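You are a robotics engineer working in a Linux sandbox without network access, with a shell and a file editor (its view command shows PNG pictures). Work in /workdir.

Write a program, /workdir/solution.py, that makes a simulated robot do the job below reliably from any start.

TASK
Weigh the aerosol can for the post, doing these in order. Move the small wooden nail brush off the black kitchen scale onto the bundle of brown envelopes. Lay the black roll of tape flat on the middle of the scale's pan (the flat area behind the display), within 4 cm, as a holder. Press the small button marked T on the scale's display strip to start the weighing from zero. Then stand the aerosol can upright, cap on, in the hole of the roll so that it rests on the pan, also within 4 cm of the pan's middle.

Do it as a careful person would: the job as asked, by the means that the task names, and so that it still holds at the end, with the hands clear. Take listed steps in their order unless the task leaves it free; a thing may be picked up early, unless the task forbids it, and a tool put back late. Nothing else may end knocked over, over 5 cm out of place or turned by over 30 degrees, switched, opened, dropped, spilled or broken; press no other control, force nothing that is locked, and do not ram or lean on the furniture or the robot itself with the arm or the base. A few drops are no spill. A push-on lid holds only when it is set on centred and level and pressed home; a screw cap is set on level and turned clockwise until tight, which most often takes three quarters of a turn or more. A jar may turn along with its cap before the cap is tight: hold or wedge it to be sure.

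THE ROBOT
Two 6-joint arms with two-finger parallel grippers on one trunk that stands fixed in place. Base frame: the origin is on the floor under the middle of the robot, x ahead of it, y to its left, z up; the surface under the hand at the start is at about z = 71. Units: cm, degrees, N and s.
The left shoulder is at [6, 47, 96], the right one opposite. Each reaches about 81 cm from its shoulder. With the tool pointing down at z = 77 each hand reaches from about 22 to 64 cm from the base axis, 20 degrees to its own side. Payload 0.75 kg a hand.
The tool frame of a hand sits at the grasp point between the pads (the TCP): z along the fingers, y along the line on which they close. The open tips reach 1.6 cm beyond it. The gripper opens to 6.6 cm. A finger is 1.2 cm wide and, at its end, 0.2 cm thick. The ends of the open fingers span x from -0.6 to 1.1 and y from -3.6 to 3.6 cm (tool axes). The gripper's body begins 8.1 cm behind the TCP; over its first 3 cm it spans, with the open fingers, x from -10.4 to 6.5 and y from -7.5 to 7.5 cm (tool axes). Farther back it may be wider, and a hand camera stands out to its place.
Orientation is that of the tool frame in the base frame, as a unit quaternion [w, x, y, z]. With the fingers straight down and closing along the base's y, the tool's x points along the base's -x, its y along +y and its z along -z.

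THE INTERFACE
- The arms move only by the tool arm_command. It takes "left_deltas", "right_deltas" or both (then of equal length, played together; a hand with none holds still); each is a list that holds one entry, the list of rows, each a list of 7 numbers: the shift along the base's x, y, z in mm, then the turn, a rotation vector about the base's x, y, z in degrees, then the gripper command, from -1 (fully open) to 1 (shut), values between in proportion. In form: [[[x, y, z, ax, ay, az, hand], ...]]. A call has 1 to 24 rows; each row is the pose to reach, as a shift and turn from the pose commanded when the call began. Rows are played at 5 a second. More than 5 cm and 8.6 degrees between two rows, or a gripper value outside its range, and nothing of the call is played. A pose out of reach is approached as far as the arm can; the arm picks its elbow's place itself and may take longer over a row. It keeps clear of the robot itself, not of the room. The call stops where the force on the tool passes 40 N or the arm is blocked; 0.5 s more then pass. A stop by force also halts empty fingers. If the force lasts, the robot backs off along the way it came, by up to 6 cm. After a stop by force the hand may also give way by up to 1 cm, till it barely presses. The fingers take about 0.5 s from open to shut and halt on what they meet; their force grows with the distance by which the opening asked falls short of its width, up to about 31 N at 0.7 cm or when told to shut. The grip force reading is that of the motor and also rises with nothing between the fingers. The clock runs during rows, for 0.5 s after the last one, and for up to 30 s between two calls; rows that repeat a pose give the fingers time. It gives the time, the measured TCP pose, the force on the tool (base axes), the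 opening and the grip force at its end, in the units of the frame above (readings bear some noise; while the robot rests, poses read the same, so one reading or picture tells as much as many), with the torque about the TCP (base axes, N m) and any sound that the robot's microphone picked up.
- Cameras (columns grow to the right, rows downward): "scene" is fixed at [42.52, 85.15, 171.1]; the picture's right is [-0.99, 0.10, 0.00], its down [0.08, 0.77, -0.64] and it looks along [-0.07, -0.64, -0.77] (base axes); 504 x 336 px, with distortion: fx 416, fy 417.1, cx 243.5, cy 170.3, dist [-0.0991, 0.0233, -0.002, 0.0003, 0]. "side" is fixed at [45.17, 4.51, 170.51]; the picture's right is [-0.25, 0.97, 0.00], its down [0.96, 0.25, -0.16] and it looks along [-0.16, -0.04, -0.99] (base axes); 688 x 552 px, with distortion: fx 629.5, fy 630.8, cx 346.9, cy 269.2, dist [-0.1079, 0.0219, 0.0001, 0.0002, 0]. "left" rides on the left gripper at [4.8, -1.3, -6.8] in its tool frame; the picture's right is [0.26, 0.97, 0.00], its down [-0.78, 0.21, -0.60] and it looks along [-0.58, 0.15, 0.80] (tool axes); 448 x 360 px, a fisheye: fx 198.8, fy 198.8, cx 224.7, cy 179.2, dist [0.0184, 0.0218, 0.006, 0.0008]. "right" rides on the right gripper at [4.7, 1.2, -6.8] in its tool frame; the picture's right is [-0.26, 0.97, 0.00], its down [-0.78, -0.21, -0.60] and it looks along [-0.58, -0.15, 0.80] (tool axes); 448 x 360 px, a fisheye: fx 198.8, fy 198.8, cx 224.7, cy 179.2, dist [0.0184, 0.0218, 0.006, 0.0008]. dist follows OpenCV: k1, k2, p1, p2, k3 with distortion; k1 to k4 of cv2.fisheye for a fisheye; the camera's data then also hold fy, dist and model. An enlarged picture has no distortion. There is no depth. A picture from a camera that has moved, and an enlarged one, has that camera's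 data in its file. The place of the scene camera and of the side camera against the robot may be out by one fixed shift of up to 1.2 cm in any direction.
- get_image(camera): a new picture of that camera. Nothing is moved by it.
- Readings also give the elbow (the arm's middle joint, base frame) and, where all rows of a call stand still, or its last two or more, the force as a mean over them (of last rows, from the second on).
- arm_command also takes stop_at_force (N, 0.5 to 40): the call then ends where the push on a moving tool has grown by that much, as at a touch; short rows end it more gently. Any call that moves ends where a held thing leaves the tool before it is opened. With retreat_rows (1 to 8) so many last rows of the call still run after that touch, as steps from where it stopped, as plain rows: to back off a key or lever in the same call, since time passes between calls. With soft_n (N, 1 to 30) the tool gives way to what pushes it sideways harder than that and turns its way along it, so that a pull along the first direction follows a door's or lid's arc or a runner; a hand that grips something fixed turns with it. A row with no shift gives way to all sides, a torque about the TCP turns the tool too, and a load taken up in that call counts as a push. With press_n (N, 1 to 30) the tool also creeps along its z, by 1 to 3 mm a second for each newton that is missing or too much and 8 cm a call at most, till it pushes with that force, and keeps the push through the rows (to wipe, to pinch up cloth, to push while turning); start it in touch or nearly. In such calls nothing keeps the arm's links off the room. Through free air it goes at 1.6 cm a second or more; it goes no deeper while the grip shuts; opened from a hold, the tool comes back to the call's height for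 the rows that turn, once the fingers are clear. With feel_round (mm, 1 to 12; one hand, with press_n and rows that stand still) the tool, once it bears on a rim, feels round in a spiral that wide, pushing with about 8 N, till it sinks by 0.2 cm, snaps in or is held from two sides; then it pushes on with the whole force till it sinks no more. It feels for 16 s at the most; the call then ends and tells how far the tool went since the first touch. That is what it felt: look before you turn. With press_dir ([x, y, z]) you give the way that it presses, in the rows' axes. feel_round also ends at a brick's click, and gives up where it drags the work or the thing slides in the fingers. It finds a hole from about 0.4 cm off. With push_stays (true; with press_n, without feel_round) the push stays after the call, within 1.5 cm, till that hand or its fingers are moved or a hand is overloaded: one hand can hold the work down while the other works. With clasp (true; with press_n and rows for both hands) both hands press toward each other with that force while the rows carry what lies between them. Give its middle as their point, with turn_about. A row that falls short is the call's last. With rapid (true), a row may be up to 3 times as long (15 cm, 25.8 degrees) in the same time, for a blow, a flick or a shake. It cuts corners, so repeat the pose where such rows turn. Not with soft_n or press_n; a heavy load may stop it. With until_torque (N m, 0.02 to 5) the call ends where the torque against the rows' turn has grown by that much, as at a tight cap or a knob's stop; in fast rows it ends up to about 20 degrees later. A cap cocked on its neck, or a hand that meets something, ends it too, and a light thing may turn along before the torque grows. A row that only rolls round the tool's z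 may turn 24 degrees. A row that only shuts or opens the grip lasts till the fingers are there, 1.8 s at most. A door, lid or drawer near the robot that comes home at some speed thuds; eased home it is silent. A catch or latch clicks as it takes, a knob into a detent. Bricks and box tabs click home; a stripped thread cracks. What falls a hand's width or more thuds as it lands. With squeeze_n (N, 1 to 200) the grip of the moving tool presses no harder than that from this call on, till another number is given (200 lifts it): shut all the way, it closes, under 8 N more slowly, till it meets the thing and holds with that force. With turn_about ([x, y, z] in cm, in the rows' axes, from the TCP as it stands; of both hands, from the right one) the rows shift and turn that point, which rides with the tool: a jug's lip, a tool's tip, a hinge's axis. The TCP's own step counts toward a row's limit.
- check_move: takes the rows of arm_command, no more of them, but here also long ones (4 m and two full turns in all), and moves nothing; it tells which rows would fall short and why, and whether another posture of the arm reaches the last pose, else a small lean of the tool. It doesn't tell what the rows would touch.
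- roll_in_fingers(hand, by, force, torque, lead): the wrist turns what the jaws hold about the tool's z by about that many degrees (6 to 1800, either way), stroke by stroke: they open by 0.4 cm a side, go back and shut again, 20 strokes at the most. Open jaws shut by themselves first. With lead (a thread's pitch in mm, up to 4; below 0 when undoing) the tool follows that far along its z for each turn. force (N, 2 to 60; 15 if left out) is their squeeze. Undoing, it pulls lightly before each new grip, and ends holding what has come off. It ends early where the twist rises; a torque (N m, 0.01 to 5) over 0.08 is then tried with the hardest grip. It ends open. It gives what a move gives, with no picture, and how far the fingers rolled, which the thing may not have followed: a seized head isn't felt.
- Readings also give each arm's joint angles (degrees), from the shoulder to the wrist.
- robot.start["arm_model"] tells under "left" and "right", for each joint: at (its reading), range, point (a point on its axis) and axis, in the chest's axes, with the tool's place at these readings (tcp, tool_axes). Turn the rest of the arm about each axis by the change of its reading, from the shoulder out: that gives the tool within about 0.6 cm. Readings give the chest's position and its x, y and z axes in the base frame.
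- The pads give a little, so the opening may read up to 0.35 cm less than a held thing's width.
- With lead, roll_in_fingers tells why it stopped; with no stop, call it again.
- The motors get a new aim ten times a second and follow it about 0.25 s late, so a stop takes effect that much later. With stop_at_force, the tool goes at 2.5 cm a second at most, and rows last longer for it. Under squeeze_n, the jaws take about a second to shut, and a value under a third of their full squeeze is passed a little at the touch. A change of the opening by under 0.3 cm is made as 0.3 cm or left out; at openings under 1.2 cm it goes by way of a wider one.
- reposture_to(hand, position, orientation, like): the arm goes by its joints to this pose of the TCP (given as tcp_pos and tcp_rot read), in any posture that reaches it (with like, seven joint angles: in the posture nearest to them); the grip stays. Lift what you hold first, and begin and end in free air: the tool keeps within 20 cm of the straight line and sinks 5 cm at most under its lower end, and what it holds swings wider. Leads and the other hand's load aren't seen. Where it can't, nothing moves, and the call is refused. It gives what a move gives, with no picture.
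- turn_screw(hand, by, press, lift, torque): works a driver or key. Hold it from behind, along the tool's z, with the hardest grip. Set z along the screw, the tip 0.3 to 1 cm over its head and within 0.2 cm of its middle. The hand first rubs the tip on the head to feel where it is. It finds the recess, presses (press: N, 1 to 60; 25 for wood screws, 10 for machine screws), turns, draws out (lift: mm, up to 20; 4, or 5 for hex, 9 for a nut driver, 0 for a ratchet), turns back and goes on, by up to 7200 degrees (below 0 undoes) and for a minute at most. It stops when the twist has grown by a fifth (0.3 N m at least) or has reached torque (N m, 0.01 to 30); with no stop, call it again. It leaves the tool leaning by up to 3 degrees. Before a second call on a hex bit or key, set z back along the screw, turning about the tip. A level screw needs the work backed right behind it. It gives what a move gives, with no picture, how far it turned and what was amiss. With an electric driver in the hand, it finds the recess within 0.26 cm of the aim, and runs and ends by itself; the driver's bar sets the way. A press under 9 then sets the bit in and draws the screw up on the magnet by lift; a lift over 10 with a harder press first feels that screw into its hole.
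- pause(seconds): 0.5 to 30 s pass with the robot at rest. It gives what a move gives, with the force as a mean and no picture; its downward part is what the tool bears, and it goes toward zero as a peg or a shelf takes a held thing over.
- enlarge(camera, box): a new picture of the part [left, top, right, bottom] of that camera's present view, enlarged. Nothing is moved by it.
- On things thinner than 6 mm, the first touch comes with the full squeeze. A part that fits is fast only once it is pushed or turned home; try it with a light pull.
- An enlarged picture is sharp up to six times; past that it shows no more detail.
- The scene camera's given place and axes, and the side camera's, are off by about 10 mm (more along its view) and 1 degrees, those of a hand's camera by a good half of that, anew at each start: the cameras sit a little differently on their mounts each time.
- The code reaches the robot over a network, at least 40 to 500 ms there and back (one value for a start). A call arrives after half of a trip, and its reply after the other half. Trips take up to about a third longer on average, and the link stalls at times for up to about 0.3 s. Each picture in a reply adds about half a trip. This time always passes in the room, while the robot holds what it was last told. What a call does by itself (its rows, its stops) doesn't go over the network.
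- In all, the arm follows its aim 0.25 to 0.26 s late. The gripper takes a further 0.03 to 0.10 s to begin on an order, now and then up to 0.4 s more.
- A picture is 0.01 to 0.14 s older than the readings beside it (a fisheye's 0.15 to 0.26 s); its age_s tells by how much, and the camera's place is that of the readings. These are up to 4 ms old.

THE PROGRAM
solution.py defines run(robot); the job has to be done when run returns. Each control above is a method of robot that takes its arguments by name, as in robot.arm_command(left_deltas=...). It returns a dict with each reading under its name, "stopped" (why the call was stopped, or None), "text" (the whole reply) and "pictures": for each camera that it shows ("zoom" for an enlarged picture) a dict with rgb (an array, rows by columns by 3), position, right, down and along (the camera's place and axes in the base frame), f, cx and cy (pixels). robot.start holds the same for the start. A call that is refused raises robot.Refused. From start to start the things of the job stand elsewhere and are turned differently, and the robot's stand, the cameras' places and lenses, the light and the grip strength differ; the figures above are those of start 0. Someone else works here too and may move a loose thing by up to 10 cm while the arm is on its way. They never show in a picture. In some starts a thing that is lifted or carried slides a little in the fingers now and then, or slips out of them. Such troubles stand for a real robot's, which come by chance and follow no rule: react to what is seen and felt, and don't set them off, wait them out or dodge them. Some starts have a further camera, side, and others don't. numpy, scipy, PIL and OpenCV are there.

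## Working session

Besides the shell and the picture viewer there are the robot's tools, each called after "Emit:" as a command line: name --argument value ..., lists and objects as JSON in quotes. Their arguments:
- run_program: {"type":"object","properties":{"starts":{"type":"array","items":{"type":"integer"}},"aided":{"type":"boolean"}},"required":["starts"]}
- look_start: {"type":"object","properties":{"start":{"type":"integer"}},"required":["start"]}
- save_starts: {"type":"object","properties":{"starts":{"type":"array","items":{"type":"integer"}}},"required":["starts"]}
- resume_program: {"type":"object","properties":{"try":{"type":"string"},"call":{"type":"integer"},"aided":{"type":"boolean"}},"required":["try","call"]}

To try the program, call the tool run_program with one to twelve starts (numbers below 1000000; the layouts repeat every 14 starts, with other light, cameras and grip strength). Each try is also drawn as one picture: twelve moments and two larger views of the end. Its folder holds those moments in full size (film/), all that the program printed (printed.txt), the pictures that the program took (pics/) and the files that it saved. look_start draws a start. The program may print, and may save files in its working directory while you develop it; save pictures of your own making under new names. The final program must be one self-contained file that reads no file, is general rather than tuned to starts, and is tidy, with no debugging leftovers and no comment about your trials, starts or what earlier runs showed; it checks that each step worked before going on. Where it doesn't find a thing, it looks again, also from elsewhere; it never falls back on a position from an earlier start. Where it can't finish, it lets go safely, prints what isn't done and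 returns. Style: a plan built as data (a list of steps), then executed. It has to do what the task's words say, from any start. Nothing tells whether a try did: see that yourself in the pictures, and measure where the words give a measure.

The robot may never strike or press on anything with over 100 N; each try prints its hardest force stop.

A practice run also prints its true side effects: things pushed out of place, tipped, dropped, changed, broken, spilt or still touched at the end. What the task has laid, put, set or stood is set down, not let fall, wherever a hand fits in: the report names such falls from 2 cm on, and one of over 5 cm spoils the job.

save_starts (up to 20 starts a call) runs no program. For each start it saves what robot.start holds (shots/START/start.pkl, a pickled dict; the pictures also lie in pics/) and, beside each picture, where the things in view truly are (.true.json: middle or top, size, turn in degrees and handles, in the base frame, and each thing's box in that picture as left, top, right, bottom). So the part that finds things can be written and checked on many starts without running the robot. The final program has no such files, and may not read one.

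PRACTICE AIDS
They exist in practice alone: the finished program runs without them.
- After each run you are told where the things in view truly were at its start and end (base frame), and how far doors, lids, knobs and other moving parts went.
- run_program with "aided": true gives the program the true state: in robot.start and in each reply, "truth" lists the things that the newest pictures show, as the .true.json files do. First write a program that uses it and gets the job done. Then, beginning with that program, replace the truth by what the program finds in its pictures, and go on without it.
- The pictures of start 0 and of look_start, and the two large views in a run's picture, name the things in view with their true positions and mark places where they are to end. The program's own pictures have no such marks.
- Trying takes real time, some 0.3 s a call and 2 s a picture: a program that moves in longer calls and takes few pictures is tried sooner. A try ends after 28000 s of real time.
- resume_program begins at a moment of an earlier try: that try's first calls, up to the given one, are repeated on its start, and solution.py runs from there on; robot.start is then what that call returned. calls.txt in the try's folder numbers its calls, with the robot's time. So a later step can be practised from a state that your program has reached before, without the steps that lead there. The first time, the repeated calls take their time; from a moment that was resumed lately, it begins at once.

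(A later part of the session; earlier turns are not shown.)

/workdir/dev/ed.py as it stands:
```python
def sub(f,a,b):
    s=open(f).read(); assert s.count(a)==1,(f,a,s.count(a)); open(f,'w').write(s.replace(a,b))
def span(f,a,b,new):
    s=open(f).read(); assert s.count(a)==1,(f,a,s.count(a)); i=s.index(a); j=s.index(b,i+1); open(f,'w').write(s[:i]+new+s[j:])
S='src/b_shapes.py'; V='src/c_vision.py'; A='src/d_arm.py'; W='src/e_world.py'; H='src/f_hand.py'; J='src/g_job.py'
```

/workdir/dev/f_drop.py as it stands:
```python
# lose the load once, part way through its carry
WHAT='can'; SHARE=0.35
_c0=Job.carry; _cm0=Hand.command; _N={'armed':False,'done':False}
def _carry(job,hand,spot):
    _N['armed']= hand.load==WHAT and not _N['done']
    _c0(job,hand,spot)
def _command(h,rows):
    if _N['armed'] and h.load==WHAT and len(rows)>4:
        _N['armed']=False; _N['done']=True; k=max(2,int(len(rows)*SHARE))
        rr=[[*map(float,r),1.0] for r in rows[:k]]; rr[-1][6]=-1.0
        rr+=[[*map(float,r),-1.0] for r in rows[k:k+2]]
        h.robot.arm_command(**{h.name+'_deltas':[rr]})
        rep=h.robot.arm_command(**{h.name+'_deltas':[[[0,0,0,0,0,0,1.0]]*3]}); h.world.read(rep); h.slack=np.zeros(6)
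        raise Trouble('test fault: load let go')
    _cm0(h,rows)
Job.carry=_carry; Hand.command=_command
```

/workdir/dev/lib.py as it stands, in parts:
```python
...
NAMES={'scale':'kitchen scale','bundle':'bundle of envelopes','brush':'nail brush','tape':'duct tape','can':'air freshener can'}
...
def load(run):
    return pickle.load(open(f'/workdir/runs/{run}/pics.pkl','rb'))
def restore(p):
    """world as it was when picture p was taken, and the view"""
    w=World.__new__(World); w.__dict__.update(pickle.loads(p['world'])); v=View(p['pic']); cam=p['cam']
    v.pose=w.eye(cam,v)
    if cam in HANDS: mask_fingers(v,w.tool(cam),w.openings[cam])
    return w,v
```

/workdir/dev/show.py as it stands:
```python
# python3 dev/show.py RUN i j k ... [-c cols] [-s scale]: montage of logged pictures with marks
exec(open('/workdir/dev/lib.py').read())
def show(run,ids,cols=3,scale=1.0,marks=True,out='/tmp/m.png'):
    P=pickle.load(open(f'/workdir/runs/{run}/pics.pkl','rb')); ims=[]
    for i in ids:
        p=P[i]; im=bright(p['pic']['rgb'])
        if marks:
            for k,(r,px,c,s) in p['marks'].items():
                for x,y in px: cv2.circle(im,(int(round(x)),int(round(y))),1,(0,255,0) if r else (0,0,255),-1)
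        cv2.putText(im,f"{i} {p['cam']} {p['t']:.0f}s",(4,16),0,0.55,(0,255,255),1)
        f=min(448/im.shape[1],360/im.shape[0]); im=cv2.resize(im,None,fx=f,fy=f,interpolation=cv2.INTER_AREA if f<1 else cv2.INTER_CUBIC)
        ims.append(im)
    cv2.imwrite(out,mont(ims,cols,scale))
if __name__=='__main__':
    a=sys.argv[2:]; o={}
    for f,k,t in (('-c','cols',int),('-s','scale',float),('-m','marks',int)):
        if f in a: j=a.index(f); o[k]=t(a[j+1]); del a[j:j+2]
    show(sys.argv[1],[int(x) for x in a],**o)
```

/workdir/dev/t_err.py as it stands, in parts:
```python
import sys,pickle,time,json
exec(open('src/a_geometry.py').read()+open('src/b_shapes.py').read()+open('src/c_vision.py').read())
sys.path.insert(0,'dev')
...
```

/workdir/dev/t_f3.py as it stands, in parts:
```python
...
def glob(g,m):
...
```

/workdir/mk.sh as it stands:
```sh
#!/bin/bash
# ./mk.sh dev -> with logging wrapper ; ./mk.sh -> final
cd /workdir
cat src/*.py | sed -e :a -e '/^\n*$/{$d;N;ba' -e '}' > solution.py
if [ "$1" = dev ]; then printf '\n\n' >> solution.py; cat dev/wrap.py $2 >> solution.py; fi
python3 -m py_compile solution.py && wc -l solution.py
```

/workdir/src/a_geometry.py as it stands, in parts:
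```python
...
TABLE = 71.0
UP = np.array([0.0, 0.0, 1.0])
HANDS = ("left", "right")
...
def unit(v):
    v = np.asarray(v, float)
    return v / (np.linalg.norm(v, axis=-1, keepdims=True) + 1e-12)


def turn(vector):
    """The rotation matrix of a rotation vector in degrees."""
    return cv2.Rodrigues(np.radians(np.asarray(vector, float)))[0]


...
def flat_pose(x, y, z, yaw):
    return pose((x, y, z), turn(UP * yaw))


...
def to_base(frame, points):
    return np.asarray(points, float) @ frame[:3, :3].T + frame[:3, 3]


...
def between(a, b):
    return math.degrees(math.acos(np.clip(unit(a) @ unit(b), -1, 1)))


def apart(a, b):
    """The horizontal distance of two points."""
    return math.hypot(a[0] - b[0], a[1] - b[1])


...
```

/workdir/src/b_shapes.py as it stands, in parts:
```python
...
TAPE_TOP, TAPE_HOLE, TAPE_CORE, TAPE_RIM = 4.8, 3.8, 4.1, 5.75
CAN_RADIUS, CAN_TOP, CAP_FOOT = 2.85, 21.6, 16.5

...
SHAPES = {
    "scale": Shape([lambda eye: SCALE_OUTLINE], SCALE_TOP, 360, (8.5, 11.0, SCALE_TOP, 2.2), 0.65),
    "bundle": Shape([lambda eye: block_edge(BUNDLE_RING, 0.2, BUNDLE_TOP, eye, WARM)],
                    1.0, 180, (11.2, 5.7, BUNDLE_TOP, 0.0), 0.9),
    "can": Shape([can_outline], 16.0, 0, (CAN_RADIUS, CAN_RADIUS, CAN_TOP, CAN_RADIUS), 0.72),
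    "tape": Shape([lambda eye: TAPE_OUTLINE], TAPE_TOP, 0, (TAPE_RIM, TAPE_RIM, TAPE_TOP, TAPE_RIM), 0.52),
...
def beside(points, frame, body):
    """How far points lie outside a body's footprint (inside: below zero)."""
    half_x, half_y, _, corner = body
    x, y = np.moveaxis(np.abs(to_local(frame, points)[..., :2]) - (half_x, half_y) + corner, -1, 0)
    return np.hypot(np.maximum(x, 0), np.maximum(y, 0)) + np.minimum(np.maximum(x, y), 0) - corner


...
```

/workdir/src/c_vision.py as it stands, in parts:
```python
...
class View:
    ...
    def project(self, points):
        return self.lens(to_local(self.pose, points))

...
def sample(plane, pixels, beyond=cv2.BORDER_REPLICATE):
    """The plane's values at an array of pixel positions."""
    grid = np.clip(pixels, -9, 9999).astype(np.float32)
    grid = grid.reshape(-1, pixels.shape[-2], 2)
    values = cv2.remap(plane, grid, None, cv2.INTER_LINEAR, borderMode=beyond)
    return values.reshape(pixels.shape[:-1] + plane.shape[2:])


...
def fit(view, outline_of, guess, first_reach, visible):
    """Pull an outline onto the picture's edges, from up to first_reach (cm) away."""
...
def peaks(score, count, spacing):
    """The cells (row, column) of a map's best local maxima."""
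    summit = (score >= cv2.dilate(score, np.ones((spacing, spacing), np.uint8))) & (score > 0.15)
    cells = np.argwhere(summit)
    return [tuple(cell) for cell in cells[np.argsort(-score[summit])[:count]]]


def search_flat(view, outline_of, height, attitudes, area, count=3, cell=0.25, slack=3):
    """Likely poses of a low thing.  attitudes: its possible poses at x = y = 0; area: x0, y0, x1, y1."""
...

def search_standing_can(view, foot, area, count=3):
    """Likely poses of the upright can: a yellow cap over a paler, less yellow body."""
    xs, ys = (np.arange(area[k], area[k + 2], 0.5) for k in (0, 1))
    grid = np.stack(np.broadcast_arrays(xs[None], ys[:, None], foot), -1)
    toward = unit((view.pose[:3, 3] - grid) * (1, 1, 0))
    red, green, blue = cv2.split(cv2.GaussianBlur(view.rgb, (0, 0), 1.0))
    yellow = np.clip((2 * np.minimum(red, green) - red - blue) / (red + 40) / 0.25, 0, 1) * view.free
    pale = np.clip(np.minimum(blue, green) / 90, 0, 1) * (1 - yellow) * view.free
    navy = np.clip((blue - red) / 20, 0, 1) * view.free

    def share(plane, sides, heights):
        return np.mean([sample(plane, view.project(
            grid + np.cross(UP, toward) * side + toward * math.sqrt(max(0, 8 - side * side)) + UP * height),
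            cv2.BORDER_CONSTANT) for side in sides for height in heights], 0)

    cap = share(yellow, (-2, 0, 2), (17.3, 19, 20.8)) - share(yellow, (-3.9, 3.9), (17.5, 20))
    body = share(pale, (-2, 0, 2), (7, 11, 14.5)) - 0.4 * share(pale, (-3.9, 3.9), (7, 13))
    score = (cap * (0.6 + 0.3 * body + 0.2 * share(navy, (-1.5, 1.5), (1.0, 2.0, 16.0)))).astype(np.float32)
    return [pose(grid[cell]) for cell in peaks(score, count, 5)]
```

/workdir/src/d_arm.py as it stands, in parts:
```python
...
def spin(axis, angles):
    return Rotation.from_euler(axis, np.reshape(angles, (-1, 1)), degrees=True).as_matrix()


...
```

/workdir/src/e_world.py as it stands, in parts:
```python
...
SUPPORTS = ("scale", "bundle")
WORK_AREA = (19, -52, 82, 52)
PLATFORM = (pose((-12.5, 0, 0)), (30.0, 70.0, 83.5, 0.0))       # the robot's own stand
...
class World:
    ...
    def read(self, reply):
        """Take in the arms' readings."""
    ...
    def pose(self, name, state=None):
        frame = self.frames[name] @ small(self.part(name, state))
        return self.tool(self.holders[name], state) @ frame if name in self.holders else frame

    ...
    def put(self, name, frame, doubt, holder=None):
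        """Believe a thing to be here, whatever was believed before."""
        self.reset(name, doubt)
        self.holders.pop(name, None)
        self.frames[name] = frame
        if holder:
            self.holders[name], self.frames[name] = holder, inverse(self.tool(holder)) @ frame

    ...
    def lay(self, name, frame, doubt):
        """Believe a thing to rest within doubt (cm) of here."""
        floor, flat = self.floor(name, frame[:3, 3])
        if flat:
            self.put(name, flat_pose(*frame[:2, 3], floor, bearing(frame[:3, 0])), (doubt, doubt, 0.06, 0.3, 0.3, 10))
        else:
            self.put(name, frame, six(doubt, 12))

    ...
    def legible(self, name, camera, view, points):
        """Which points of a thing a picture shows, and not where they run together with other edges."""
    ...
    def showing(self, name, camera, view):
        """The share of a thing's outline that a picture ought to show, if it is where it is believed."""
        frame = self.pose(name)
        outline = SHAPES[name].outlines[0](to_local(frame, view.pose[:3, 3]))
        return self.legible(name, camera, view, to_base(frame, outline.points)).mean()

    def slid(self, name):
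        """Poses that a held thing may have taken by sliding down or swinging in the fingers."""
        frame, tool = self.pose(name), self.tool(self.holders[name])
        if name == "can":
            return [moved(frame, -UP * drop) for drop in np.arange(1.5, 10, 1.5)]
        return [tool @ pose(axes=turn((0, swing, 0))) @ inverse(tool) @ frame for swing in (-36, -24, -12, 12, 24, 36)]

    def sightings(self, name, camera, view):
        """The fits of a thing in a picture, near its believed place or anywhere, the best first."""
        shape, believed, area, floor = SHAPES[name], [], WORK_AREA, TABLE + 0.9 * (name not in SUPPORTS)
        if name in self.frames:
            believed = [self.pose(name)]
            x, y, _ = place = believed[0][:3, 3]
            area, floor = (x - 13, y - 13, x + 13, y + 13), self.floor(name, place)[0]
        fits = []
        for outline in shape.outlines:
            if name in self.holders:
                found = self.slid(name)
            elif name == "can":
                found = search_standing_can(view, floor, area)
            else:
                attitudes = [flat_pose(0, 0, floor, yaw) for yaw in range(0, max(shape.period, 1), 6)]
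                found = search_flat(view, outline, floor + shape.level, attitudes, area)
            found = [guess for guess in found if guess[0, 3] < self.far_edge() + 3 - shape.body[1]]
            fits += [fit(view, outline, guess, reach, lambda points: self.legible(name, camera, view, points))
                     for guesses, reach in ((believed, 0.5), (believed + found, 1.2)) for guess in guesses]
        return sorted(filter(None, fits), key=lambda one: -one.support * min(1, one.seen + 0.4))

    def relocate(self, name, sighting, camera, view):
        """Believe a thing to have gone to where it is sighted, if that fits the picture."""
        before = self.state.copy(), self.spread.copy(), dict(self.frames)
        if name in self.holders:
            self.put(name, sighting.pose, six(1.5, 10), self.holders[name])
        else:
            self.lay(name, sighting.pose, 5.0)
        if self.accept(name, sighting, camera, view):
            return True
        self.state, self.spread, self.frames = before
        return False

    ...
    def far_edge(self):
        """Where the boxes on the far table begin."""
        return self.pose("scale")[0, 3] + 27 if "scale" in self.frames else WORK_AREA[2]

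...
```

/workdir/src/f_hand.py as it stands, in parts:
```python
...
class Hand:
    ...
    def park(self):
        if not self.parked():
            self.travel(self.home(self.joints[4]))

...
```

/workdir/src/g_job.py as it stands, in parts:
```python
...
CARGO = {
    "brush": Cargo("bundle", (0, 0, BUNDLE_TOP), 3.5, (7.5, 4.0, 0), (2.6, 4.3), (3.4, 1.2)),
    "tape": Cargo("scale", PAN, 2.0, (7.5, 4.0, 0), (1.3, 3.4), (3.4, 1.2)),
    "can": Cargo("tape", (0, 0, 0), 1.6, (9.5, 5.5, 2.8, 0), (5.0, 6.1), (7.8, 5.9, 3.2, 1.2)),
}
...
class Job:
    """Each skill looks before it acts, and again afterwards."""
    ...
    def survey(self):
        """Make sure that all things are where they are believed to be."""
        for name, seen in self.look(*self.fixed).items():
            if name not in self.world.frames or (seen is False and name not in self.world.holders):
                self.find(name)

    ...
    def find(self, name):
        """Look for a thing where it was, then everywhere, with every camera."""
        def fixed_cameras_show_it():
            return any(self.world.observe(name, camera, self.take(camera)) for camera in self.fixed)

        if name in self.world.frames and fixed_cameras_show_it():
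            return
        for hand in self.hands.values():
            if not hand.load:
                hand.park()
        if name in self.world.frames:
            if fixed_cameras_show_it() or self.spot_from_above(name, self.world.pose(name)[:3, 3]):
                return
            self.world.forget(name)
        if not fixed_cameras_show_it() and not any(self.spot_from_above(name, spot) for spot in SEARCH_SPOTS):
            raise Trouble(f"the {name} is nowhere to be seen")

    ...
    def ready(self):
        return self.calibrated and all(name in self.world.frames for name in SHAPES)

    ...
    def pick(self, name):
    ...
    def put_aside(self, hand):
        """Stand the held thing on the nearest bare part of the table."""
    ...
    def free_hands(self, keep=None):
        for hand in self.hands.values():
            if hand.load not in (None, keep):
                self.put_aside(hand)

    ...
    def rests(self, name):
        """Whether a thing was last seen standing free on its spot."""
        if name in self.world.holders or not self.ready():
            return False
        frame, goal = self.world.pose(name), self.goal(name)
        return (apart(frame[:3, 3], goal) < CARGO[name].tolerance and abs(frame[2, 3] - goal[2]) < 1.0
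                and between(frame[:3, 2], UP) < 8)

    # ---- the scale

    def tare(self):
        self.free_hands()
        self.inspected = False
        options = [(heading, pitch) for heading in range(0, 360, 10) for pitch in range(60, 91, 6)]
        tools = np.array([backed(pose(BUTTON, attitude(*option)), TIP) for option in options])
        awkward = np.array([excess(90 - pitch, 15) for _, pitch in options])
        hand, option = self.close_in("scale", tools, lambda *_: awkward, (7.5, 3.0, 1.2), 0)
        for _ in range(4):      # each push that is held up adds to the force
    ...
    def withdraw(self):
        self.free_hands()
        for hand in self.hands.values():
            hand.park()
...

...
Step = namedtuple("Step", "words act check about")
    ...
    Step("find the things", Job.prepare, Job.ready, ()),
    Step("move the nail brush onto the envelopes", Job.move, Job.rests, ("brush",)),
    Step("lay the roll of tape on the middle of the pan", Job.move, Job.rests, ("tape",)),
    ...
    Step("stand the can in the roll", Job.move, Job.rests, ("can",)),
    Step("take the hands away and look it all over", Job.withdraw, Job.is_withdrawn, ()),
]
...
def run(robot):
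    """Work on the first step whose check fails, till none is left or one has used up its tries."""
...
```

```bash
cd /workdir; cat dev/slides.py; for p in 011 012 013 014 016; do python3 dev/slides.py $p 2>/dev/null | cut -c1-170; done | head -70
```

```text
# held things: shift in the tool frame between calls (truth)
exec(open('dev/lib.py').read())
for run in sorted(sum((glob.glob('runs/'+a+'*') for a in sys.argv[1:]),[])):
    if not os.path.exists(run+'/moves.pkl'): continue
    C=pickle.load(open(run+'/calls.pkl','rb')); last={}; out=[]
    for i,(n,kw,r) in enumerate(C):
        if 'left_tcp_pos' not in r: continue
        T={t['name']:t for t in r.get('truth',[])}
        for h in HANDS:
            if r[h+'_finger_force']<15: last.pop(h,None); continue
            tool=rtool(r,h)
            near=[k for k in ('brush','tape','can') if NAMES[k] in T and np.linalg.norm(T[NAMES[k]]['centre']-tool[:3,3])<9]
            if r[h+'_opening']<0.5:
                if h in last: out.append(f"{last[h][0]} OUT#{i+1} t+{r['t']-last[h][2]:.0f}"); last.pop(h)
                continue
            if not near: continue
            k=min(near,key=lambda k:np.linalg.norm(T[NAMES[k]]['centre']-tool[:3,3])); t=T[NAMES[k]]; p=to_local(tool,t['centre'])
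            if h in last and last[h][0]==k and (np.linalg.norm(p-last[h][1])>.55 or abs(t['tilt']-last[h][3])>3): out.append(f"{k}#{i+1} t+{r['t']-last[h][2]:.0f} {((p-last[h][1])@tool[:3,:3].T).round(1)} tilt {last[h][3]}->{t['tilt']}")
            last[h]=(k,p,last[h][2] if h in last else r['t'],t['tilt'])
    print(run[5:],'; '.join(out))
011_start15 brush#39 t+8 [0.4 0.4 0.1] tilt 1->2
011_start16 brush#36 t+8 [-0.3 -0.4  0.3] tilt 0->2; tape#60 t+8 [-0.6  1.  -0.1] tilt 0->4; can#105 t+8 [ 0.6  0.5 -5.5] tilt 0->7; can#122 t+31 [-0.6 -0.4  0.1] tilt 7-
011_start17 tape#60 t+2 [ 1.   0.5 -0.3] tilt 0->16; tape#64 t+9 [ 0.3  0.  -0.3] tilt 16->86; tape#66 t+13 [0.4 1.3 0.1] tilt 89->12; tape#67 t+18 [ 0.3 -0.5  0.3] tilt 
011_start18 brush#91 t+6 [-0.1 -0.1  0. ] tilt 1->9; brush#95 t+12 [-0.   0.1  0.1] tilt 6->0
011_start19 brush#39 t+9 [1.3 0.4 0.5] tilt 0->2
011_start20 tape OUT#61 t+7; tape#81 t+8 [ 0.5 -0.3 -0.3] tilt 0->3
011_start21 can#102 t+2 [-0.3 -0.1 -2.3] tilt 0->0
011_start22 tape#69 t+7 [-0.5  0.  -0.3] tilt 0->3; can#112 t+2 [-0.2 -0.  -2.1] tilt 0->0; can#116 t+9 [-0.8 -0.  -0.1] tilt 0->1
011_start23 tape#61 t+7 [-0.5  0.1 -0.8] tilt 0->8; tape#65 t+12 [0.1 0.1 0.1] tilt 8->3; can#103 t+3 [-0.  -0.1 -2.1] tilt 0->0
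011_start24 tape#64 t+8 [-0.6  0.6  0.4] tilt 0->2
011_start25 brush OUT#35 t+2; tape#81 t+9 [-0.4  0.5  0.1] tilt 0->5; can#125 t+8 [ 0.1  0.2 -1.1] tilt 1->1; brush#169 t+12 [-0.1 -0.   0. ] tilt 6->2
011_start26 brush#154 t+6 [-0.1 -0.  -0. ] tilt 0->4; brush#220 t+5 [-0.1 -0.  -0. ] tilt 1->9; brush#224 t+11 [-0.1  0.1  0.2] tilt 7->0
012_start16 brush#36 t+8 [-0.2 -0.4  0.4] tilt 0->1; tape#60 t+9 [-0.6  0.8  0.2] tilt 0->2; can#101 t+4 [-0.4 -0.2 -4.3] tilt 0->1
013_start16 tape#67 t+8 [-0.6  0.8  0.2] tilt 1->2
013_start27 brush#36 t+11 [ 0.3 -0.1 -0.6] tilt 0->2; can#108 t+12 [-0.1  0.  -0.7] tilt 1->1
013_start28 brush#38 t+8 [ 0.1 -0.  -0.1] tilt 0->5; brush#40 t+11 [-0.1 -0.   0. ] tilt 5->1
013_start29 brush#36 t+9 [ 0.4  0.6 -0. ] tilt 1->2
013_start30 brush#37 t+9 [-0.1 -0.4  0.4] tilt 0->2; tape#76 t+9 [-0.4  1.   0.5] tilt 0->2
013_start31 tape#63 t+12 [ 0.3 -0.4 -0.4] tilt 2->3
013_start32 brush#36 t+9 [-0.3 -0.6  0. ] tilt 0->2
013_start33 brush#37 t+10 [1.3 0.3 0.4] tilt 0->2; can#102 t+4 [-0.4 -0.3 -2.5] tilt 0->2
013_start34 brush OUT#41 t+3; brush#61 t+9 [-0.1 -0.3 -0. ] tilt 1->5; tape#84 t+3 [ 0.1  0.5 -0.2] tilt 0->9; tape#88 t+9 [ 0.5 -0.5 -0.2] tilt 9->4; can#129 t+4 [-0.2 -
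013_start35 
013_start36 tape#62 t+10 [-0.4  0.1  0.4] tilt 0->2
013_start37 tape OUT#62 t+7; tape#84 t+7 [ 0.4  0.3 -0. ] tilt 11->2
014_start38 tape#64 t+8 [-0.6  0.6  0.3] tilt 0->3
014_start39 tape#62 t+10 [-0.5  0.5  0. ] tilt 0->2
014_start40 brush#45 t+9 [ 0.  -0.2  0.1] tilt 0->4; tape#69 t+9 [ 0.3  0.  -0.1] tilt 0->4
014_start41 brush#37 t+9 [ 0.4 -0.  -0.7] tilt 0->3
014_start42 brush#37 t+8 [ 0.1  0.1 -0.1] tilt 0->4
014_start43 brush#36 t+9 [0.1 0.6 0. ] tilt 0->3
014_start44 tape#69 t+9 [-0.7  0.8  0.3] tilt 0->2; can#113 t+10 [-0.3  0.6  0.1] tilt 1->0
014_start45 brush#36 t+10 [ 0.1  0.  -0.9] tilt 0->2; tape#61 t+12 [ 0.2 -0.4 -0.4] tilt 3->3
014_start46 
014_start47 brush#37 t+11 [1.2 0.2 0.1] tilt 0->9
014_start48 tape#61 t+10 [ 0.4 -0.4 -0.3] tilt 1->4
014_start49 
016_start0 
016_start1 brush#33 t+8 [ 0.5  0.5 -0.1] tilt 0->3; tape#54 t+10 [ 0.3 -0.1  0.1] tilt 0->4
016_start10 tape#65 t+8 [-0.7  0.7  0.4] tilt 0->3
016_start11 brush OUT#38 t+6; brush OUT#56 t+6; tape#95 t+8 [-0.5  0.5  0.1] tilt 1->2
016_start12 tape#61 t+9 [ 0.3 -0.2 -0.5] tilt 0->4
016_start3 
016_start4 
016_start5 brush#37 t+8 [-0. -1.  0.] tilt 0->4
016_start6 tape#58 t+8 [ 0.4 -0.4 -0.2] tilt 1->3
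016_start7 brush#32 t+9 [-0.1  0.   0.1] tilt 0->4; brush#36 t+16 [ 0. -0. -0.] tilt 4->0
016_start8 tape#55 t+9 [-0.5  0.1  0.3] tilt 0->2
016_start9 brush#30 t+3 [ 0.1 -0.  -0.4] tilt 0->5; brush#33 t+8 [-0.3  0.   0. ] tilt 5->1; tape#61 t+7 [-0.5  0.3  0.1] tilt 0->3; can#102 t+8 [-0.2  0.6 -0.1] tilt 1->
```

```bash
cd /workdir; cat > /tmp/e1.py <<'E'
exec(open('dev/ed.py').read())
span(V,'def search_standing_can(','\n\n\n' if False else '    return [pose(grid[cell])','''def search_can(view, floor, area, tilt, count):
    """Likely poses of the can at this tilt: a yellow cap at the end of a paler, less yellow body."""
    red, green, blue = cv2.split(cv2.GaussianBlur(view.rgb, (0, 0), 1.0))
    yellow = np.clip((2 * np.minimum(red, green) - red - blue) / (red + 40) / 0.25, 0, 1) * view.free
    pale = np.clip(np.minimum(blue, green) / 90, 0, 1) * (1 - yellow) * view.free
    navy = np.clip((blue - red) / 20, 0, 1) * view.free
    attitudes = spin("z", range(0, 360 if tilt else 1, 6)) @ turn((0, tilt, 0))
    axes, xs, ys = attitudes[:, :, 2], *(np.arange(area[k], area[k + 2], 0.5) for k in (0, 1))
    caps = np.stack(np.broadcast_arrays(xs[None], ys[:, None], floor + (CAN_RADIUS, 0, CAP_MIDDLE) @ axes[0]), -1)
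    likely = sample(yellow, view.project(caps), cv2.BORDER_CONSTANT) > 0.2
    if not likely.any():
        return []
    feet = caps[likely][:, None] - CAP_MIDDLE * axes
    across = unit(np.cross(axes, view.pose[:3, 3] - feet))

    def share(plane, sides, heights):
        return np.mean([sample(plane, view.project(
            feet + across * side + np.cross(across, axes) * math.sqrt(max(0, 8 - side * side)) + axes * height),
            cv2.BORDER_CONSTANT) for side in sides for height in heights], 0)

    cap = share(yellow, (-2, 0, 2), (17.3, 19, 20.8)) - share(yellow, (-3.9, 3.9), (17.5, 20))
    body = share(pale, (-2, 0, 2), (7, 11, 14.5)) - 0.4 * share(pale, (-3.9, 3.9), (7, 13))
    scores = np.zeros((*likely.shape, len(axes)), np.float32)
    scores[likely] = cap * (0.6 + 0.3 * body + 0.2 * share(navy, (-1.5, 1.5), (1.0, 2.0, 16.0)))
''')
sub(V,'    return [pose(grid[cell]) for cell in peaks(score, count, 5)]','''    return [pose(caps[cell], attitudes[scores[cell].argmax()]) @ pose(-CAP_MIDDLE * UP)
            for cell in peaks(scores.max(2), count, 5)]''')
sub(S,'CAN_RADIUS, CAN_TOP, CAP_FOOT = 2.85, 21.6, 16.5','CAN_RADIUS, CAN_TOP, CAP_MIDDLE, CAP_FOOT = 2.85, 21.6, 19.0, 16.5')
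sub(W,'''                found = search_standing_can(view, floor, area)
''','''                found = search_can(view, floor, area, 0, 3)
                found += [guess for tilt in (60, 75, 90) for guess in search_can(view, TABLE, grown(area), tilt, 1)]
''')
E
python3 /tmp/e1.py; cat dev/lib.py; cat dev/replay.py
```

```text
import sys,pickle,time,json,glob,os
exec(''.join(open(f).read() for f in sorted(glob.glob('/workdir/src/*.py'))))
sys.path.insert(0,'/workdir/dev')
from mont import mont
np.set_printoptions(precision=2,suppress=True,linewidth=200)
NAMES={'scale':'kitchen scale','bundle':'bundle of envelopes','brush':'nail brush','tape':'duct tape','can':'air freshener can'}
def truth_poses(T):
    if isinstance(T,list): T={t['name']:t for t in T}
    return {k:flat_pose(*T[n]['centre'][:2],T[n]['foot_top_z'][0],T[n]['yaw']) for k,n in NAMES.items() if n in T}
def rtool(st,h):
    q=st[h+'_tcp_rot']; return pose(st[h+'_tcp_pos'],Rotation.from_quat(list(q[1:])+list(q[:1])).as_matrix())
def rq(st,h): return np.array(st[h+'_joint angles'])[[0,1,3,4,5,6]]*((-1,1,1,-1,1,-1) if h=='left' else 1)
def bright(rgb): return (255*(np.asarray(rgb,float)[:,:,::-1]/255.)**0.7).astype(np.uint8).copy()
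def load(run):
    return pickle.load(open(f'/workdir/runs/{run}/pics.pkl','rb'))
def restore(p):
    """world as it was when picture p was taken, and the view"""
    w=World.__new__(World); w.__dict__.update(pickle.loads(p['world'])); v=View(p['pic']); cam=p['cam']
    v.pose=w.eye(cam,v)
    if cam in HANDS: mask_fingers(v,w.tool(cam),w.openings[cam])
    return w,v
# open-loop replay of the logged pictures through the present World; prints anomalies
exec(open('dev/lib.py').read())
from multiprocessing import Pool
VERB=os.environ.get('V')
def one(run):
    P=pickle.load(open(run+'/pics.pkl','rb')); C=pickle.load(open(run+'/calls.pkl','rb')); st=pickle.load(open(run+'/start.pkl','rb'))
    w=World(st); done=0; out=[]; errs=[]; puts=[]; grip={h:-1 for h in HANDS}; stats=[]
    _put=w.put
    def put(n,*a,**k): puts.append(n); _put(n,*a,**k)
    w.put=put
    for i,p in enumerate(P):
        lw=pickle.loads(p['world'])
        for n,kw,r in C[done:p['call']]:
            if 'left_tcp_pos' not in r or n in ('get_image','enlarge'): continue
            for h in HANDS:
                if h+'_deltas' not in kw: continue
                g=kw[h+'_deltas'][0][-1][6]; held=[k for k,v in w.holders.items() if v==h]
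                if g>.9 and grip[h]<.9 and r[h+'_opening']>.5 and len(w.frames)==5:
                    k=min(('brush','tape','can'),key=lambda k:outside(w.tool(h)[:3,3],w.pose(k),SHAPES[k].body)); w.put(k,w.pose(k),six(.4,4),h)
                elif held and g<.9: w.lay(held[0],w.pose(held[0]),1.0)
                elif held: w.loosen(held[0],SLIDE)
                grip[h]=g
            w.read(r)
        done=p['call']; cam=p['cam']
        if p['box'] and cam in HANDS: continue
        w.mounts=lw['mounts']; v=View(p['pic']); v.pose=w.eye(cam,v)
        if cam in HANDS: mask_fingers(v,w.tool(cam),w.openings[cam])
        T=C[p['call']-1][2].get('truth',[]); T={t['name']:t for t in T}
        for n in SHAPES:
            if n not in w.frames and cam in HANDS: continue
            known=n in w.frames; before=w.pose(n)[:3,3] if known else None; puts.clear(); r=w.observe(n,cam,v); t=T.get(NAMES[n])
            if n not in w.frames or t is None: continue
            e=to_base(w.pose(n),(0,0,{'can':19.5}.get(n,SHAPES[n].body[2])/2))-t['centre']
            if r: errs.append(e)
            off=np.median(errs[-25:],0) if errs else 0*e; e=e-off*(1,1,0); tilt=between(w.pose(n)[:3,2],UP)
            stats.append((n,cam in HANDS,n in w.holders,r,np.linalg.norm(e)))
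            tag=('H' if n in w.holders else '')+n
            if VERB and n in VERB: print(i,cam,tag,r,puts,e,'tilt %.0f/%s'%(tilt,t['tilt']))
            if r is False: out.append(f'{i}{cam[:2]}:{tag} miss')
            elif known and puts and np.linalg.norm(w.pose(n)[:3,3]-before)>.8: out.append(f'{i}{cam[:2]}:{tag} jump{np.linalg.norm(w.pose(n)[:3,3]-before):.1f}/e{np.linalg.norm(e):.1f}')
            elif r and i>9 and (np.linalg.norm(e)>1.0 or abs(tilt-t['tilt'])>8): out.append(f"{i}{cam[:2]}:{tag} e{np.linalg.norm(e):.1f} t{tilt:.0f}/{t['tilt']}")
    return run,out,stats
if __name__=='__main__':
    runs=sorted(sum((glob.glob('runs/'+a) for a in sys.argv[1:]),[])); ST=[]
    for run,out,stats in Pool(2).imap(one,runs):
        ST+=stats
        if out: print(run[5:],len(out),'; '.join(out)[:int(os.environ.get('W',260))])
    for n in SHAPES:
        for held in (0,1):
            s=[x for x in ST if x[0]==n and x[2]==held]
            if s: print(n,'held' if held else '',len(s),'miss',sum(x[3] is False for x in s),'err',np.percentile([x[4] for x in s if x[3]],(50,95,99.5)),end=' | ')
```

```bash
cd /workdir; cat > /tmp/e2.py <<'E'
exec(open('dev/ed.py').read())
sub(W,'grown(area)','WORK_AREA')
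sub(W,'''        if flat:
            self.put(name, flat_pose(''','''        if flat and not (name == "can" and toppled(frame)):
            self.put(name, flat_pose(''')
sub('src/a_geometry.py','''def apart(a, b):''','''def toppled(frame):
    return between(frame[:3, 2], UP) > 30


def apart(a, b):''')
E
python3 /tmp/e2.py
cat > dev/t_fall.py <<'E'
# best standing / fallen fit of the can in logged pictures
exec(open('dev/lib.py').read())
from multiprocessing import Pool
def one(run):
    P=pickle.load(open(run+'/pics.pkl','rb')); C=pickle.load(open(run+'/calls.pkl','rb')); out=[]
    for i,p in enumerate(P):
        if (p['box'] and p['cam'] in HANDS) or i%int(os.environ.get('K',1)): continue
        w,v=restore(p); t={t['name']:t for t in C[p['call']-1][2].get('truth',[])}.get(NAMES['can'])
        if 'can' in w.holders: continue
        sh=w.showing('can',p['cam'],v) if 'can' in w.frames else 1
        if sh<=.15: continue
        t0=time.process_time(); S=w.sightings('can',p['cam'],v); dt=time.process_time()-t0
        b=[next((s for s in S if toppled(s.pose)==f and s.seen>.3),None) for f in (False,True)]
        f=lambda s:(0,0,0,0) if s is None else (s.support/.72,s.seen,between(s.pose[:3,2],UP),np.linalg.norm(to_base(s.pose,(0,0,9.75))-t['centre']) if t else -1)
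        out.append((run[5:],i,p['cam'],t['tilt'] if t else -1,sh,f(b[0]),f(b[1]),dt))
    return out
R=sum(Pool(2).map(one,sorted(sum((glob.glob('runs/'+a) for a in sys.argv[1:]),[]))),[])
pickle.dump(R,open('/tmp/fall.pkl','wb'))
print(len(R),'dt',np.mean([r[-1] for r in R]))
for r in R:
    if r[3]>20 or r[6][0]>.55 and r[6][0]>r[5][0]-.1: print(*r[:4],'sh %.2f'%r[4],'stand %.2f/%.2f t%.0f e%.1f'%r[5],'fall %.2f/%.2f t%.0f e%.1f'%r[6])
E
K=7 python3 dev/t_fall.py '018_start5' '018_start8' | head -60
```

```text
49 dt 0.9872705746122453
018_start5 56 scene 69 sh 1.00 stand 0.27/1.00 t1 e13.6 fall 1.14/0.99 t68 e0.6
018_start5 63 right 69 sh 1.00 stand 0.18/1.00 t1 e9.2 fall 1.05/0.91 t65 e0.3
018_start5 70 right 69 sh 1.00 stand 0.17/0.54 t1 e10.0 fall 0.00/0.00 t0 e0.0
018_start5 77 right 69 sh 1.00 stand 0.15/1.00 t1 e11.7 fall 1.09/0.98 t68 e0.2
018_start5 84 right 69 sh 1.00 stand 0.07/0.73 t0 e11.5 fall 0.03/0.65 t92 e29.6
018_start5 91 right 69 sh 1.00 stand 0.17/0.98 t1 e11.3 fall 1.08/0.96 t68 e0.3
018_start5 98 right 69 sh 1.00 stand 0.10/0.72 t0 e11.0 fall 0.05/0.65 t90 e24.1
018_start5 105 right 69 sh 1.00 stand 0.15/1.00 t2 e11.8 fall 1.08/0.98 t68 e0.2
018_start5 112 right 69 sh 1.00 stand 0.11/0.80 t1 e12.3 fall 0.00/0.00 t0 e0.0
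018_start5 119 right 69 sh 1.00 stand 0.14/1.00 t2 e11.5 fall 1.07/0.96 t68 e0.2
018_start5 126 right 69 sh 1.00 stand 0.10/0.66 t0 e11.3 fall 0.00/0.00 t0 e0.0
018_start5 133 right 69 sh 1.00 stand 0.17/1.00 t1 e12.1 fall 1.07/0.96 t68 e0.1
018_start5 140 right 69 sh 1.00 stand 0.09/0.69 t1 e11.4 fall 0.06/0.63 t90 e28.0
018_start5 147 right 69 sh 1.00 stand 0.19/1.00 t1 e11.9 fall 1.10/1.00 t68 e0.2
018_start5 154 right 69 sh 1.00 stand 0.14/0.69 t1 e11.0 fall 0.04/1.00 t91 e21.5
018_start8 84 left 61 sh 0.81 stand 0.23/0.81 t2 e16.7 fall 1.02/1.00 t59 e0.6
018_start8 91 right 61 sh 0.84 stand 0.32/0.95 t6 e19.9 fall 0.33/0.83 t57 e3.3
018_start8 98 right 61 sh 0.84 stand 0.38/0.89 t6 e10.6 fall 0.23/0.85 t61 e4.3
018_start8 105 right 61 sh 0.84 stand 0.34/0.94 t2 e20.2 fall 0.35/0.83 t61 e7.0
018_start8 112 right 61 sh 0.84 stand 0.29/0.93 t2 e17.2 fall 0.12/0.97 t60 e31.9
018_start8 119 right 61 sh 0.83 stand 0.36/0.93 t3 e11.2 fall 0.50/0.79 t57 e2.9
018_start8 126 right 61 sh 0.84 stand 0.33/0.94 t3 e21.4 fall 0.09/1.00 t89 e55.9
018_start8 133 right 61 sh 0.84 stand 0.29/0.93 t0 e19.8 fall 0.19/0.91 t59 e26.8
018_start8 140 right 61 sh 0.84 stand 0.27/0.94 t2 e20.5 fall 0.40/0.81 t58 e6.3
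018_start8 147 right 61 sh 0.84 stand 0.32/0.94 t1 e19.8 fall 0.16/0.93 t59 e30.3
018_start8 154 right 61 sh 0.84 stand 0.31/0.93 t1 e19.7 fall 0.17/0.97 t61 e31.4
018_start8 161 right 61 sh 0.84 stand 0.32/0.94 t2 e20.0 fall 0.06/1.00 t86 e51.0
018_start8 168 right 61 sh 0.84 stand 0.35/0.94 t3 e19.7 fall 0.41/0.82 t55 e4.5
018_start8 175 right 61 sh 0.84 stand 0.33/0.94 t1 e19.8 fall 0.12/0.84 t62 e22.1
018_start8 182 right 61 sh 0.84 stand 0.31/0.93 t2 e19.2 fall 0.50/0.79 t57 e3.0
018_start8 189 right 61 sh 0.83 stand 0.31/0.94 t3 e20.0 fall 0.33/0.80 t59 e6.4
018_start8 196 right 61 sh 0.84 stand 0.31/0.91 t1 e12.5 fall 0.06/1.00 t86 e55.8
018_start8 203 right 61 sh 0.84 stand 0.29/0.93 t3 e11.4 fall 0.36/0.83 t58 e6.0
018_start8 210 right 61 sh 0.84 stand 0.31/0.94 t1 e20.0 fall 0.12/0.86 t60 e9.0
018_start8 217 right 61 sh 0.84 stand 0.33/0.94 t2 e19.7 fall 0.08/0.85 t60 e11.5
018_start8 224 right 61 sh 0.84 stand 0.30/0.94 t0 e19.6 fall 0.47/0.79 t55 e3.3
018_start8 231 right 61 sh 0.84 stand 0.28/0.93 t2 e11.2 fall 0.13/0.94 t59 e31.2
018_start8 238 right 61 sh 0.84 stand 0.29/0.93 t1 e19.6 fall 0.13/1.00 t59 e31.2
018_start8 245 right 61 sh 0.82 stand 0.36/0.81 t1 e11.7 fall 0.34/0.79 t59 e5.4
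018_start8 252 right 61 sh 0.84 stand 0.32/0.89 t1 e12.2 fall 0.32/0.80 t55 e3.9
```

```bash
cd /workdir; K=1 python3 dev/t_fall.py '014_start3*' '014_start4[0-3]' '016_start1*' | head -40; python3 - <<'E'
import pickle,numpy as np
R=pickle.load(open('/tmp/fall.pkl','rb'))
for c in ('scene','side','left','right'):
    r=[x for x in R if x[2]==c and x[4]>.6]
    if r: print(c,len(r),'stand',np.percentile([x[5][0] for x in r],(1,5,25,50)).round(2),'fall',np.percentile([x[6][0] for x in r],(50,90,99,100)).round(2),'dt',np.mean([x[-1] for x in r]).round(2))
E
```

```text
380 dt 0.6914761659210525
scene 141 stand [0.82 0.89 1.04 1.13] fall [0.4  0.51 0.55 0.63] dt 0.69
side 80 stand [0.3  0.77 0.98 1.06] fall [0.27 0.33 0.4  0.44] dt 0.81
left 22 stand [0.48 0.54 0.68 0.77] fall [0.17 0.25 0.34 0.36] dt 0.75
right 72 stand [0.65 0.68 0.77 0.82] fall [0.13 0.27 0.42 0.49] dt 0.79
```

```bash
cd /workdir; cat > /tmp/e3.py <<'E'
exec(open('dev/ed.py').read())
sub(V,'cv2.BORDER_CONSTANT) > 0.2\n','cv2.BORDER_CONSTANT) > 0.4\n')
span(W,'        fits = []\n        for outline in shape.outlines:','    def relocate(','''
        def fitted(outline, guesses, reach):
            fits = (fit(view, outline, guess, reach, lambda points: self.legible(name, camera, view, points))
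                    for guess in guesses if guess[0, 3] < self.far_edge() + 3 - shape.body[1])
            return list(filter(None, fits))

        results = []
        for outline in shape.outlines:
            if name in self.holders:
                found = self.slid(name)
            elif name == "can":
                found = search_can(view, floor, area, 0, 3)
            else:
                attitudes = [flat_pose(0, 0, floor, yaw) for yaw in range(0, max(shape.period, 1), 6)]
                found = search_flat(view, outline, floor + shape.level, attitudes, area)
            results += fitted(outline, believed, 0.5) + fitted(outline, believed + found, 1.2)
        if name == "can" and name not in self.holders and all(one.support < 0.9 * shape.plain for one in results):
            for tilt in (60, 75, 90):
                results += fitted(can_outline, search_can(view, TABLE, WORK_AREA, tilt, 1), 1.2)
        return sorted(results, key=lambda one: -one.support * min(1, one.seen + 0.4))

''')
sub(J,'''        if name in self.world.holders or not self.ready():
            return False
''','''        if name in self.world.holders or not {name, CARGO[name].onto} <= set(self.world.frames):
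            return False
''')
sub(J,'''    # ---- the scale
''','''    def shelve_can(self):
        self.free_hands()
        self.tared = self.inspected = False
        self.put_aside(self.pick("can"))

    def can_waits(self):
        """Whether the can is upright, and off the scale unless that is ready for it."""
        if "can" in self.world.holders or not self.ready():
            return self.ready()
        can = self.world.pose("can")
        off = beside(can[:3, 3], self.world.pose("scale"), SHAPES["scale"].body) > 0
        return not toppled(can) and (off or self.tared and self.rests("tape"))

    # ---- the scale
''')
sub(J,'''        for hand in self.hands.values():
            hand.park()
        self.survey()
        self.inspected = True

    def is_withdrawn(self):''','''        for hand in self.hands.values():
            hand.park()

    def inspect(self):
        self.withdraw()
        self.survey()
        self.inspected = True

    def is_inspected(self):''')
sub(J,'''    Step("move the nail brush''','''    Step("have the can upright, and off the scale till its turn", Job.shelve_can, Job.can_waits, ()),
    Step("move the nail brush''')
sub(J,'Job.withdraw, Job.is_withdrawn','Job.inspect, Job.is_inspected')
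E
python3 /tmp/e3.py; K=1 python3 dev/t_fall.py '014_start3*' | head; sed -i 's/SHARE=0.35/SHARE=0.2/' dev/f_drop.py; ./mk.sh dev dev/f_drop.py
```

```text
78 dt 0.10927986126923073
1567 solution.py
```

Emit:
run_program --starts '[5]' --aided true

```text
start 5: the program ran to its end; ended at 451 s after 292 calls; force stops 0; side effects: polish aerosol tipped; polish aerosol was dropped, not set down; picture: runs/019_start5/film.png
truly, at the start (base frame, cm): nail brush middle [38.7, -6.6, 74.5], turned 131.0 degrees; bundle of envelopes middle [44.9, 33.4, 71.7], turned 86.0 degrees; duct tape middle [33.6, -20.9, 73.4], turned -95.0 degrees; kitchen scale pan top [43.8, -5.0, 72.8], turned -90.0 degrees; kitchen scale tare button middle [33.4, -10.5, 72.9], slid to -0.0 (shut 0.0, open 0.2); air freshener can middle [60.5, -24.8, 80.7], turned 2.0 degrees; lid middle [60.5, -24.8, 90.0], turned 2.0 degrees; kitchen scale middle [42.0, -5.0, 71.9], turned -90.0 degrees
truly, at the end (base frame, cm): nail brush middle [44.9, 33.3, 74.1], turned -141.0 degrees; bundle of envelopes middle [44.9, 33.4, 71.7], turned 86.0 degrees; duct tape middle [42.1, -2.4, 75.2], turned -126.0 degrees; kitchen scale pan top [43.8, -5.0, 72.8], turned -90.0 degrees; kitchen scale tare button middle [33.4, -10.5, 72.9], slid to -0.0 (shut 0.0, open 0.2); air freshener can middle [32.6, -67.0, 73.9], turned 71.0 degrees; lid middle [23.9, -64.0, 73.9], turned 71.0 degrees
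truly, parts that move: kitchen scale tare button slides from 0 (shut) to 2 (open) mm: -0 at the start, -0 to 0.9 on the way, -0 at the end; front short carton flap turns from 0 (shut) to 160 (open) degrees: -0 at the start, -0 to -0 on the way, -0 at the end; left long carton flap turns from 0 (shut) to 160 (open) degrees: 0 at the start, 0 to 0 on the way, 0 at the end; right long carton flap turns from 0 (shut) to 160 (open) degrees: 0 at the start, 0 to 0 on the way, 0 at the end; shoe box lid turns from 0 (shut) to 165 (open) degrees: -0 at the start, -0 to -0 on the way, -0 at the end
Trouble: test fault: load let go
Trouble: the can is nowhere to be seen
Trouble: the can is nowhere to be seen
Trouble: the can is nowhere to be seen
Trouble: the can is nowhere to be seen
Trouble: the can is nowhere to be seen
Trouble: the can is nowhere to be seen
Not done: find the things
Not done: have the can upright, and off the scale till its turn
Not done: stand the can in the roll
Not done: take the hands away and look it all over
t 451.2 cpu 57 calls 292 pics 143 troubles 7
```

```bash
cd /workdir; grep -n "TROUBLE" runs/019_start5/log.txt | head -2; python3 - <<'E'
import pickle
P=pickle.load(open('/workdir/runs/019_start5/pics.pkl','rb'))
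print([(i,p['cam'],int(p['t'])) for i,p in enumerate(P) if 135<p['t']<200])
E
python3 dev/show.py 019_start5 57 58 59 60 61 62 -c 3
```

```text
271: 149.2 TROUBLE test fault: load let go
344: 208.0 TROUBLE the can is nowhere to be seen
[(51, 'right', 136), (52, 'right', 138), (53, 'scene', 144), (54, 'side', 144), (55, 'right', 144), (56, 'scene', 156), (57, 'side', 156), (58, 'scene', 161), (59, 'side', 161), (60, 'right', 167), (61, 'scene', 167), (62, 'side', 167), (63, 'right', 171), (64, 'right', 174), (65, 'right', 178), (66, 'right', 181), (67, 'left', 188), (68, 'left', 191), (69, 'right', 196), (70, 'right', 199)]
```

View /tmp/m.png

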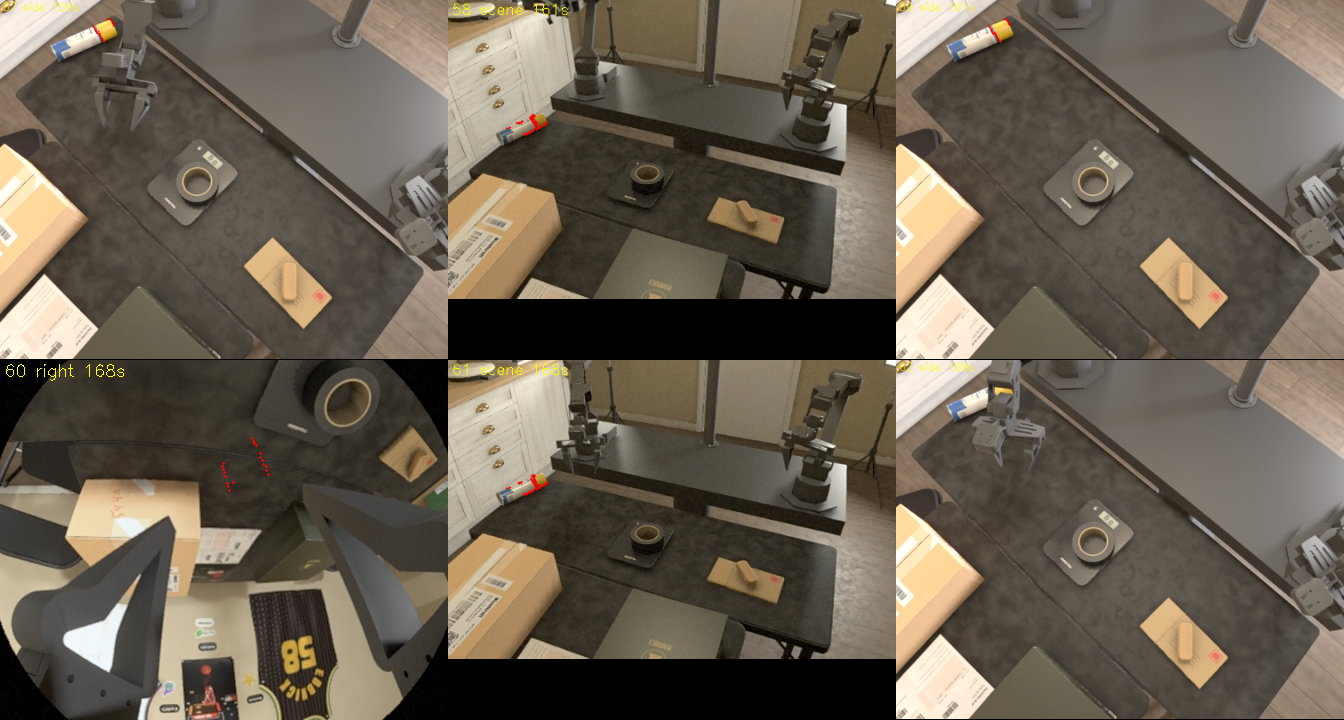

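```bash
cd /workdir; cat > /tmp/e4.py <<'E'
exec(open('dev/ed.py').read())
sub(W,'WORK_AREA = (19, -52, 82, 52)','WORK_AREA, WHOLE_TABLE = (19, -52, 82, 52), (15, -75, 82, 75)')
sub(W,'search_can(view, TABLE, WORK_AREA, tilt, 1)','search_can(view, TABLE, WHOLE_TABLE, tilt, 1)')
E
python3 /tmp/e4.py; ./mk.sh dev dev/f_drop.py
```

```text
1567 solution.py
```

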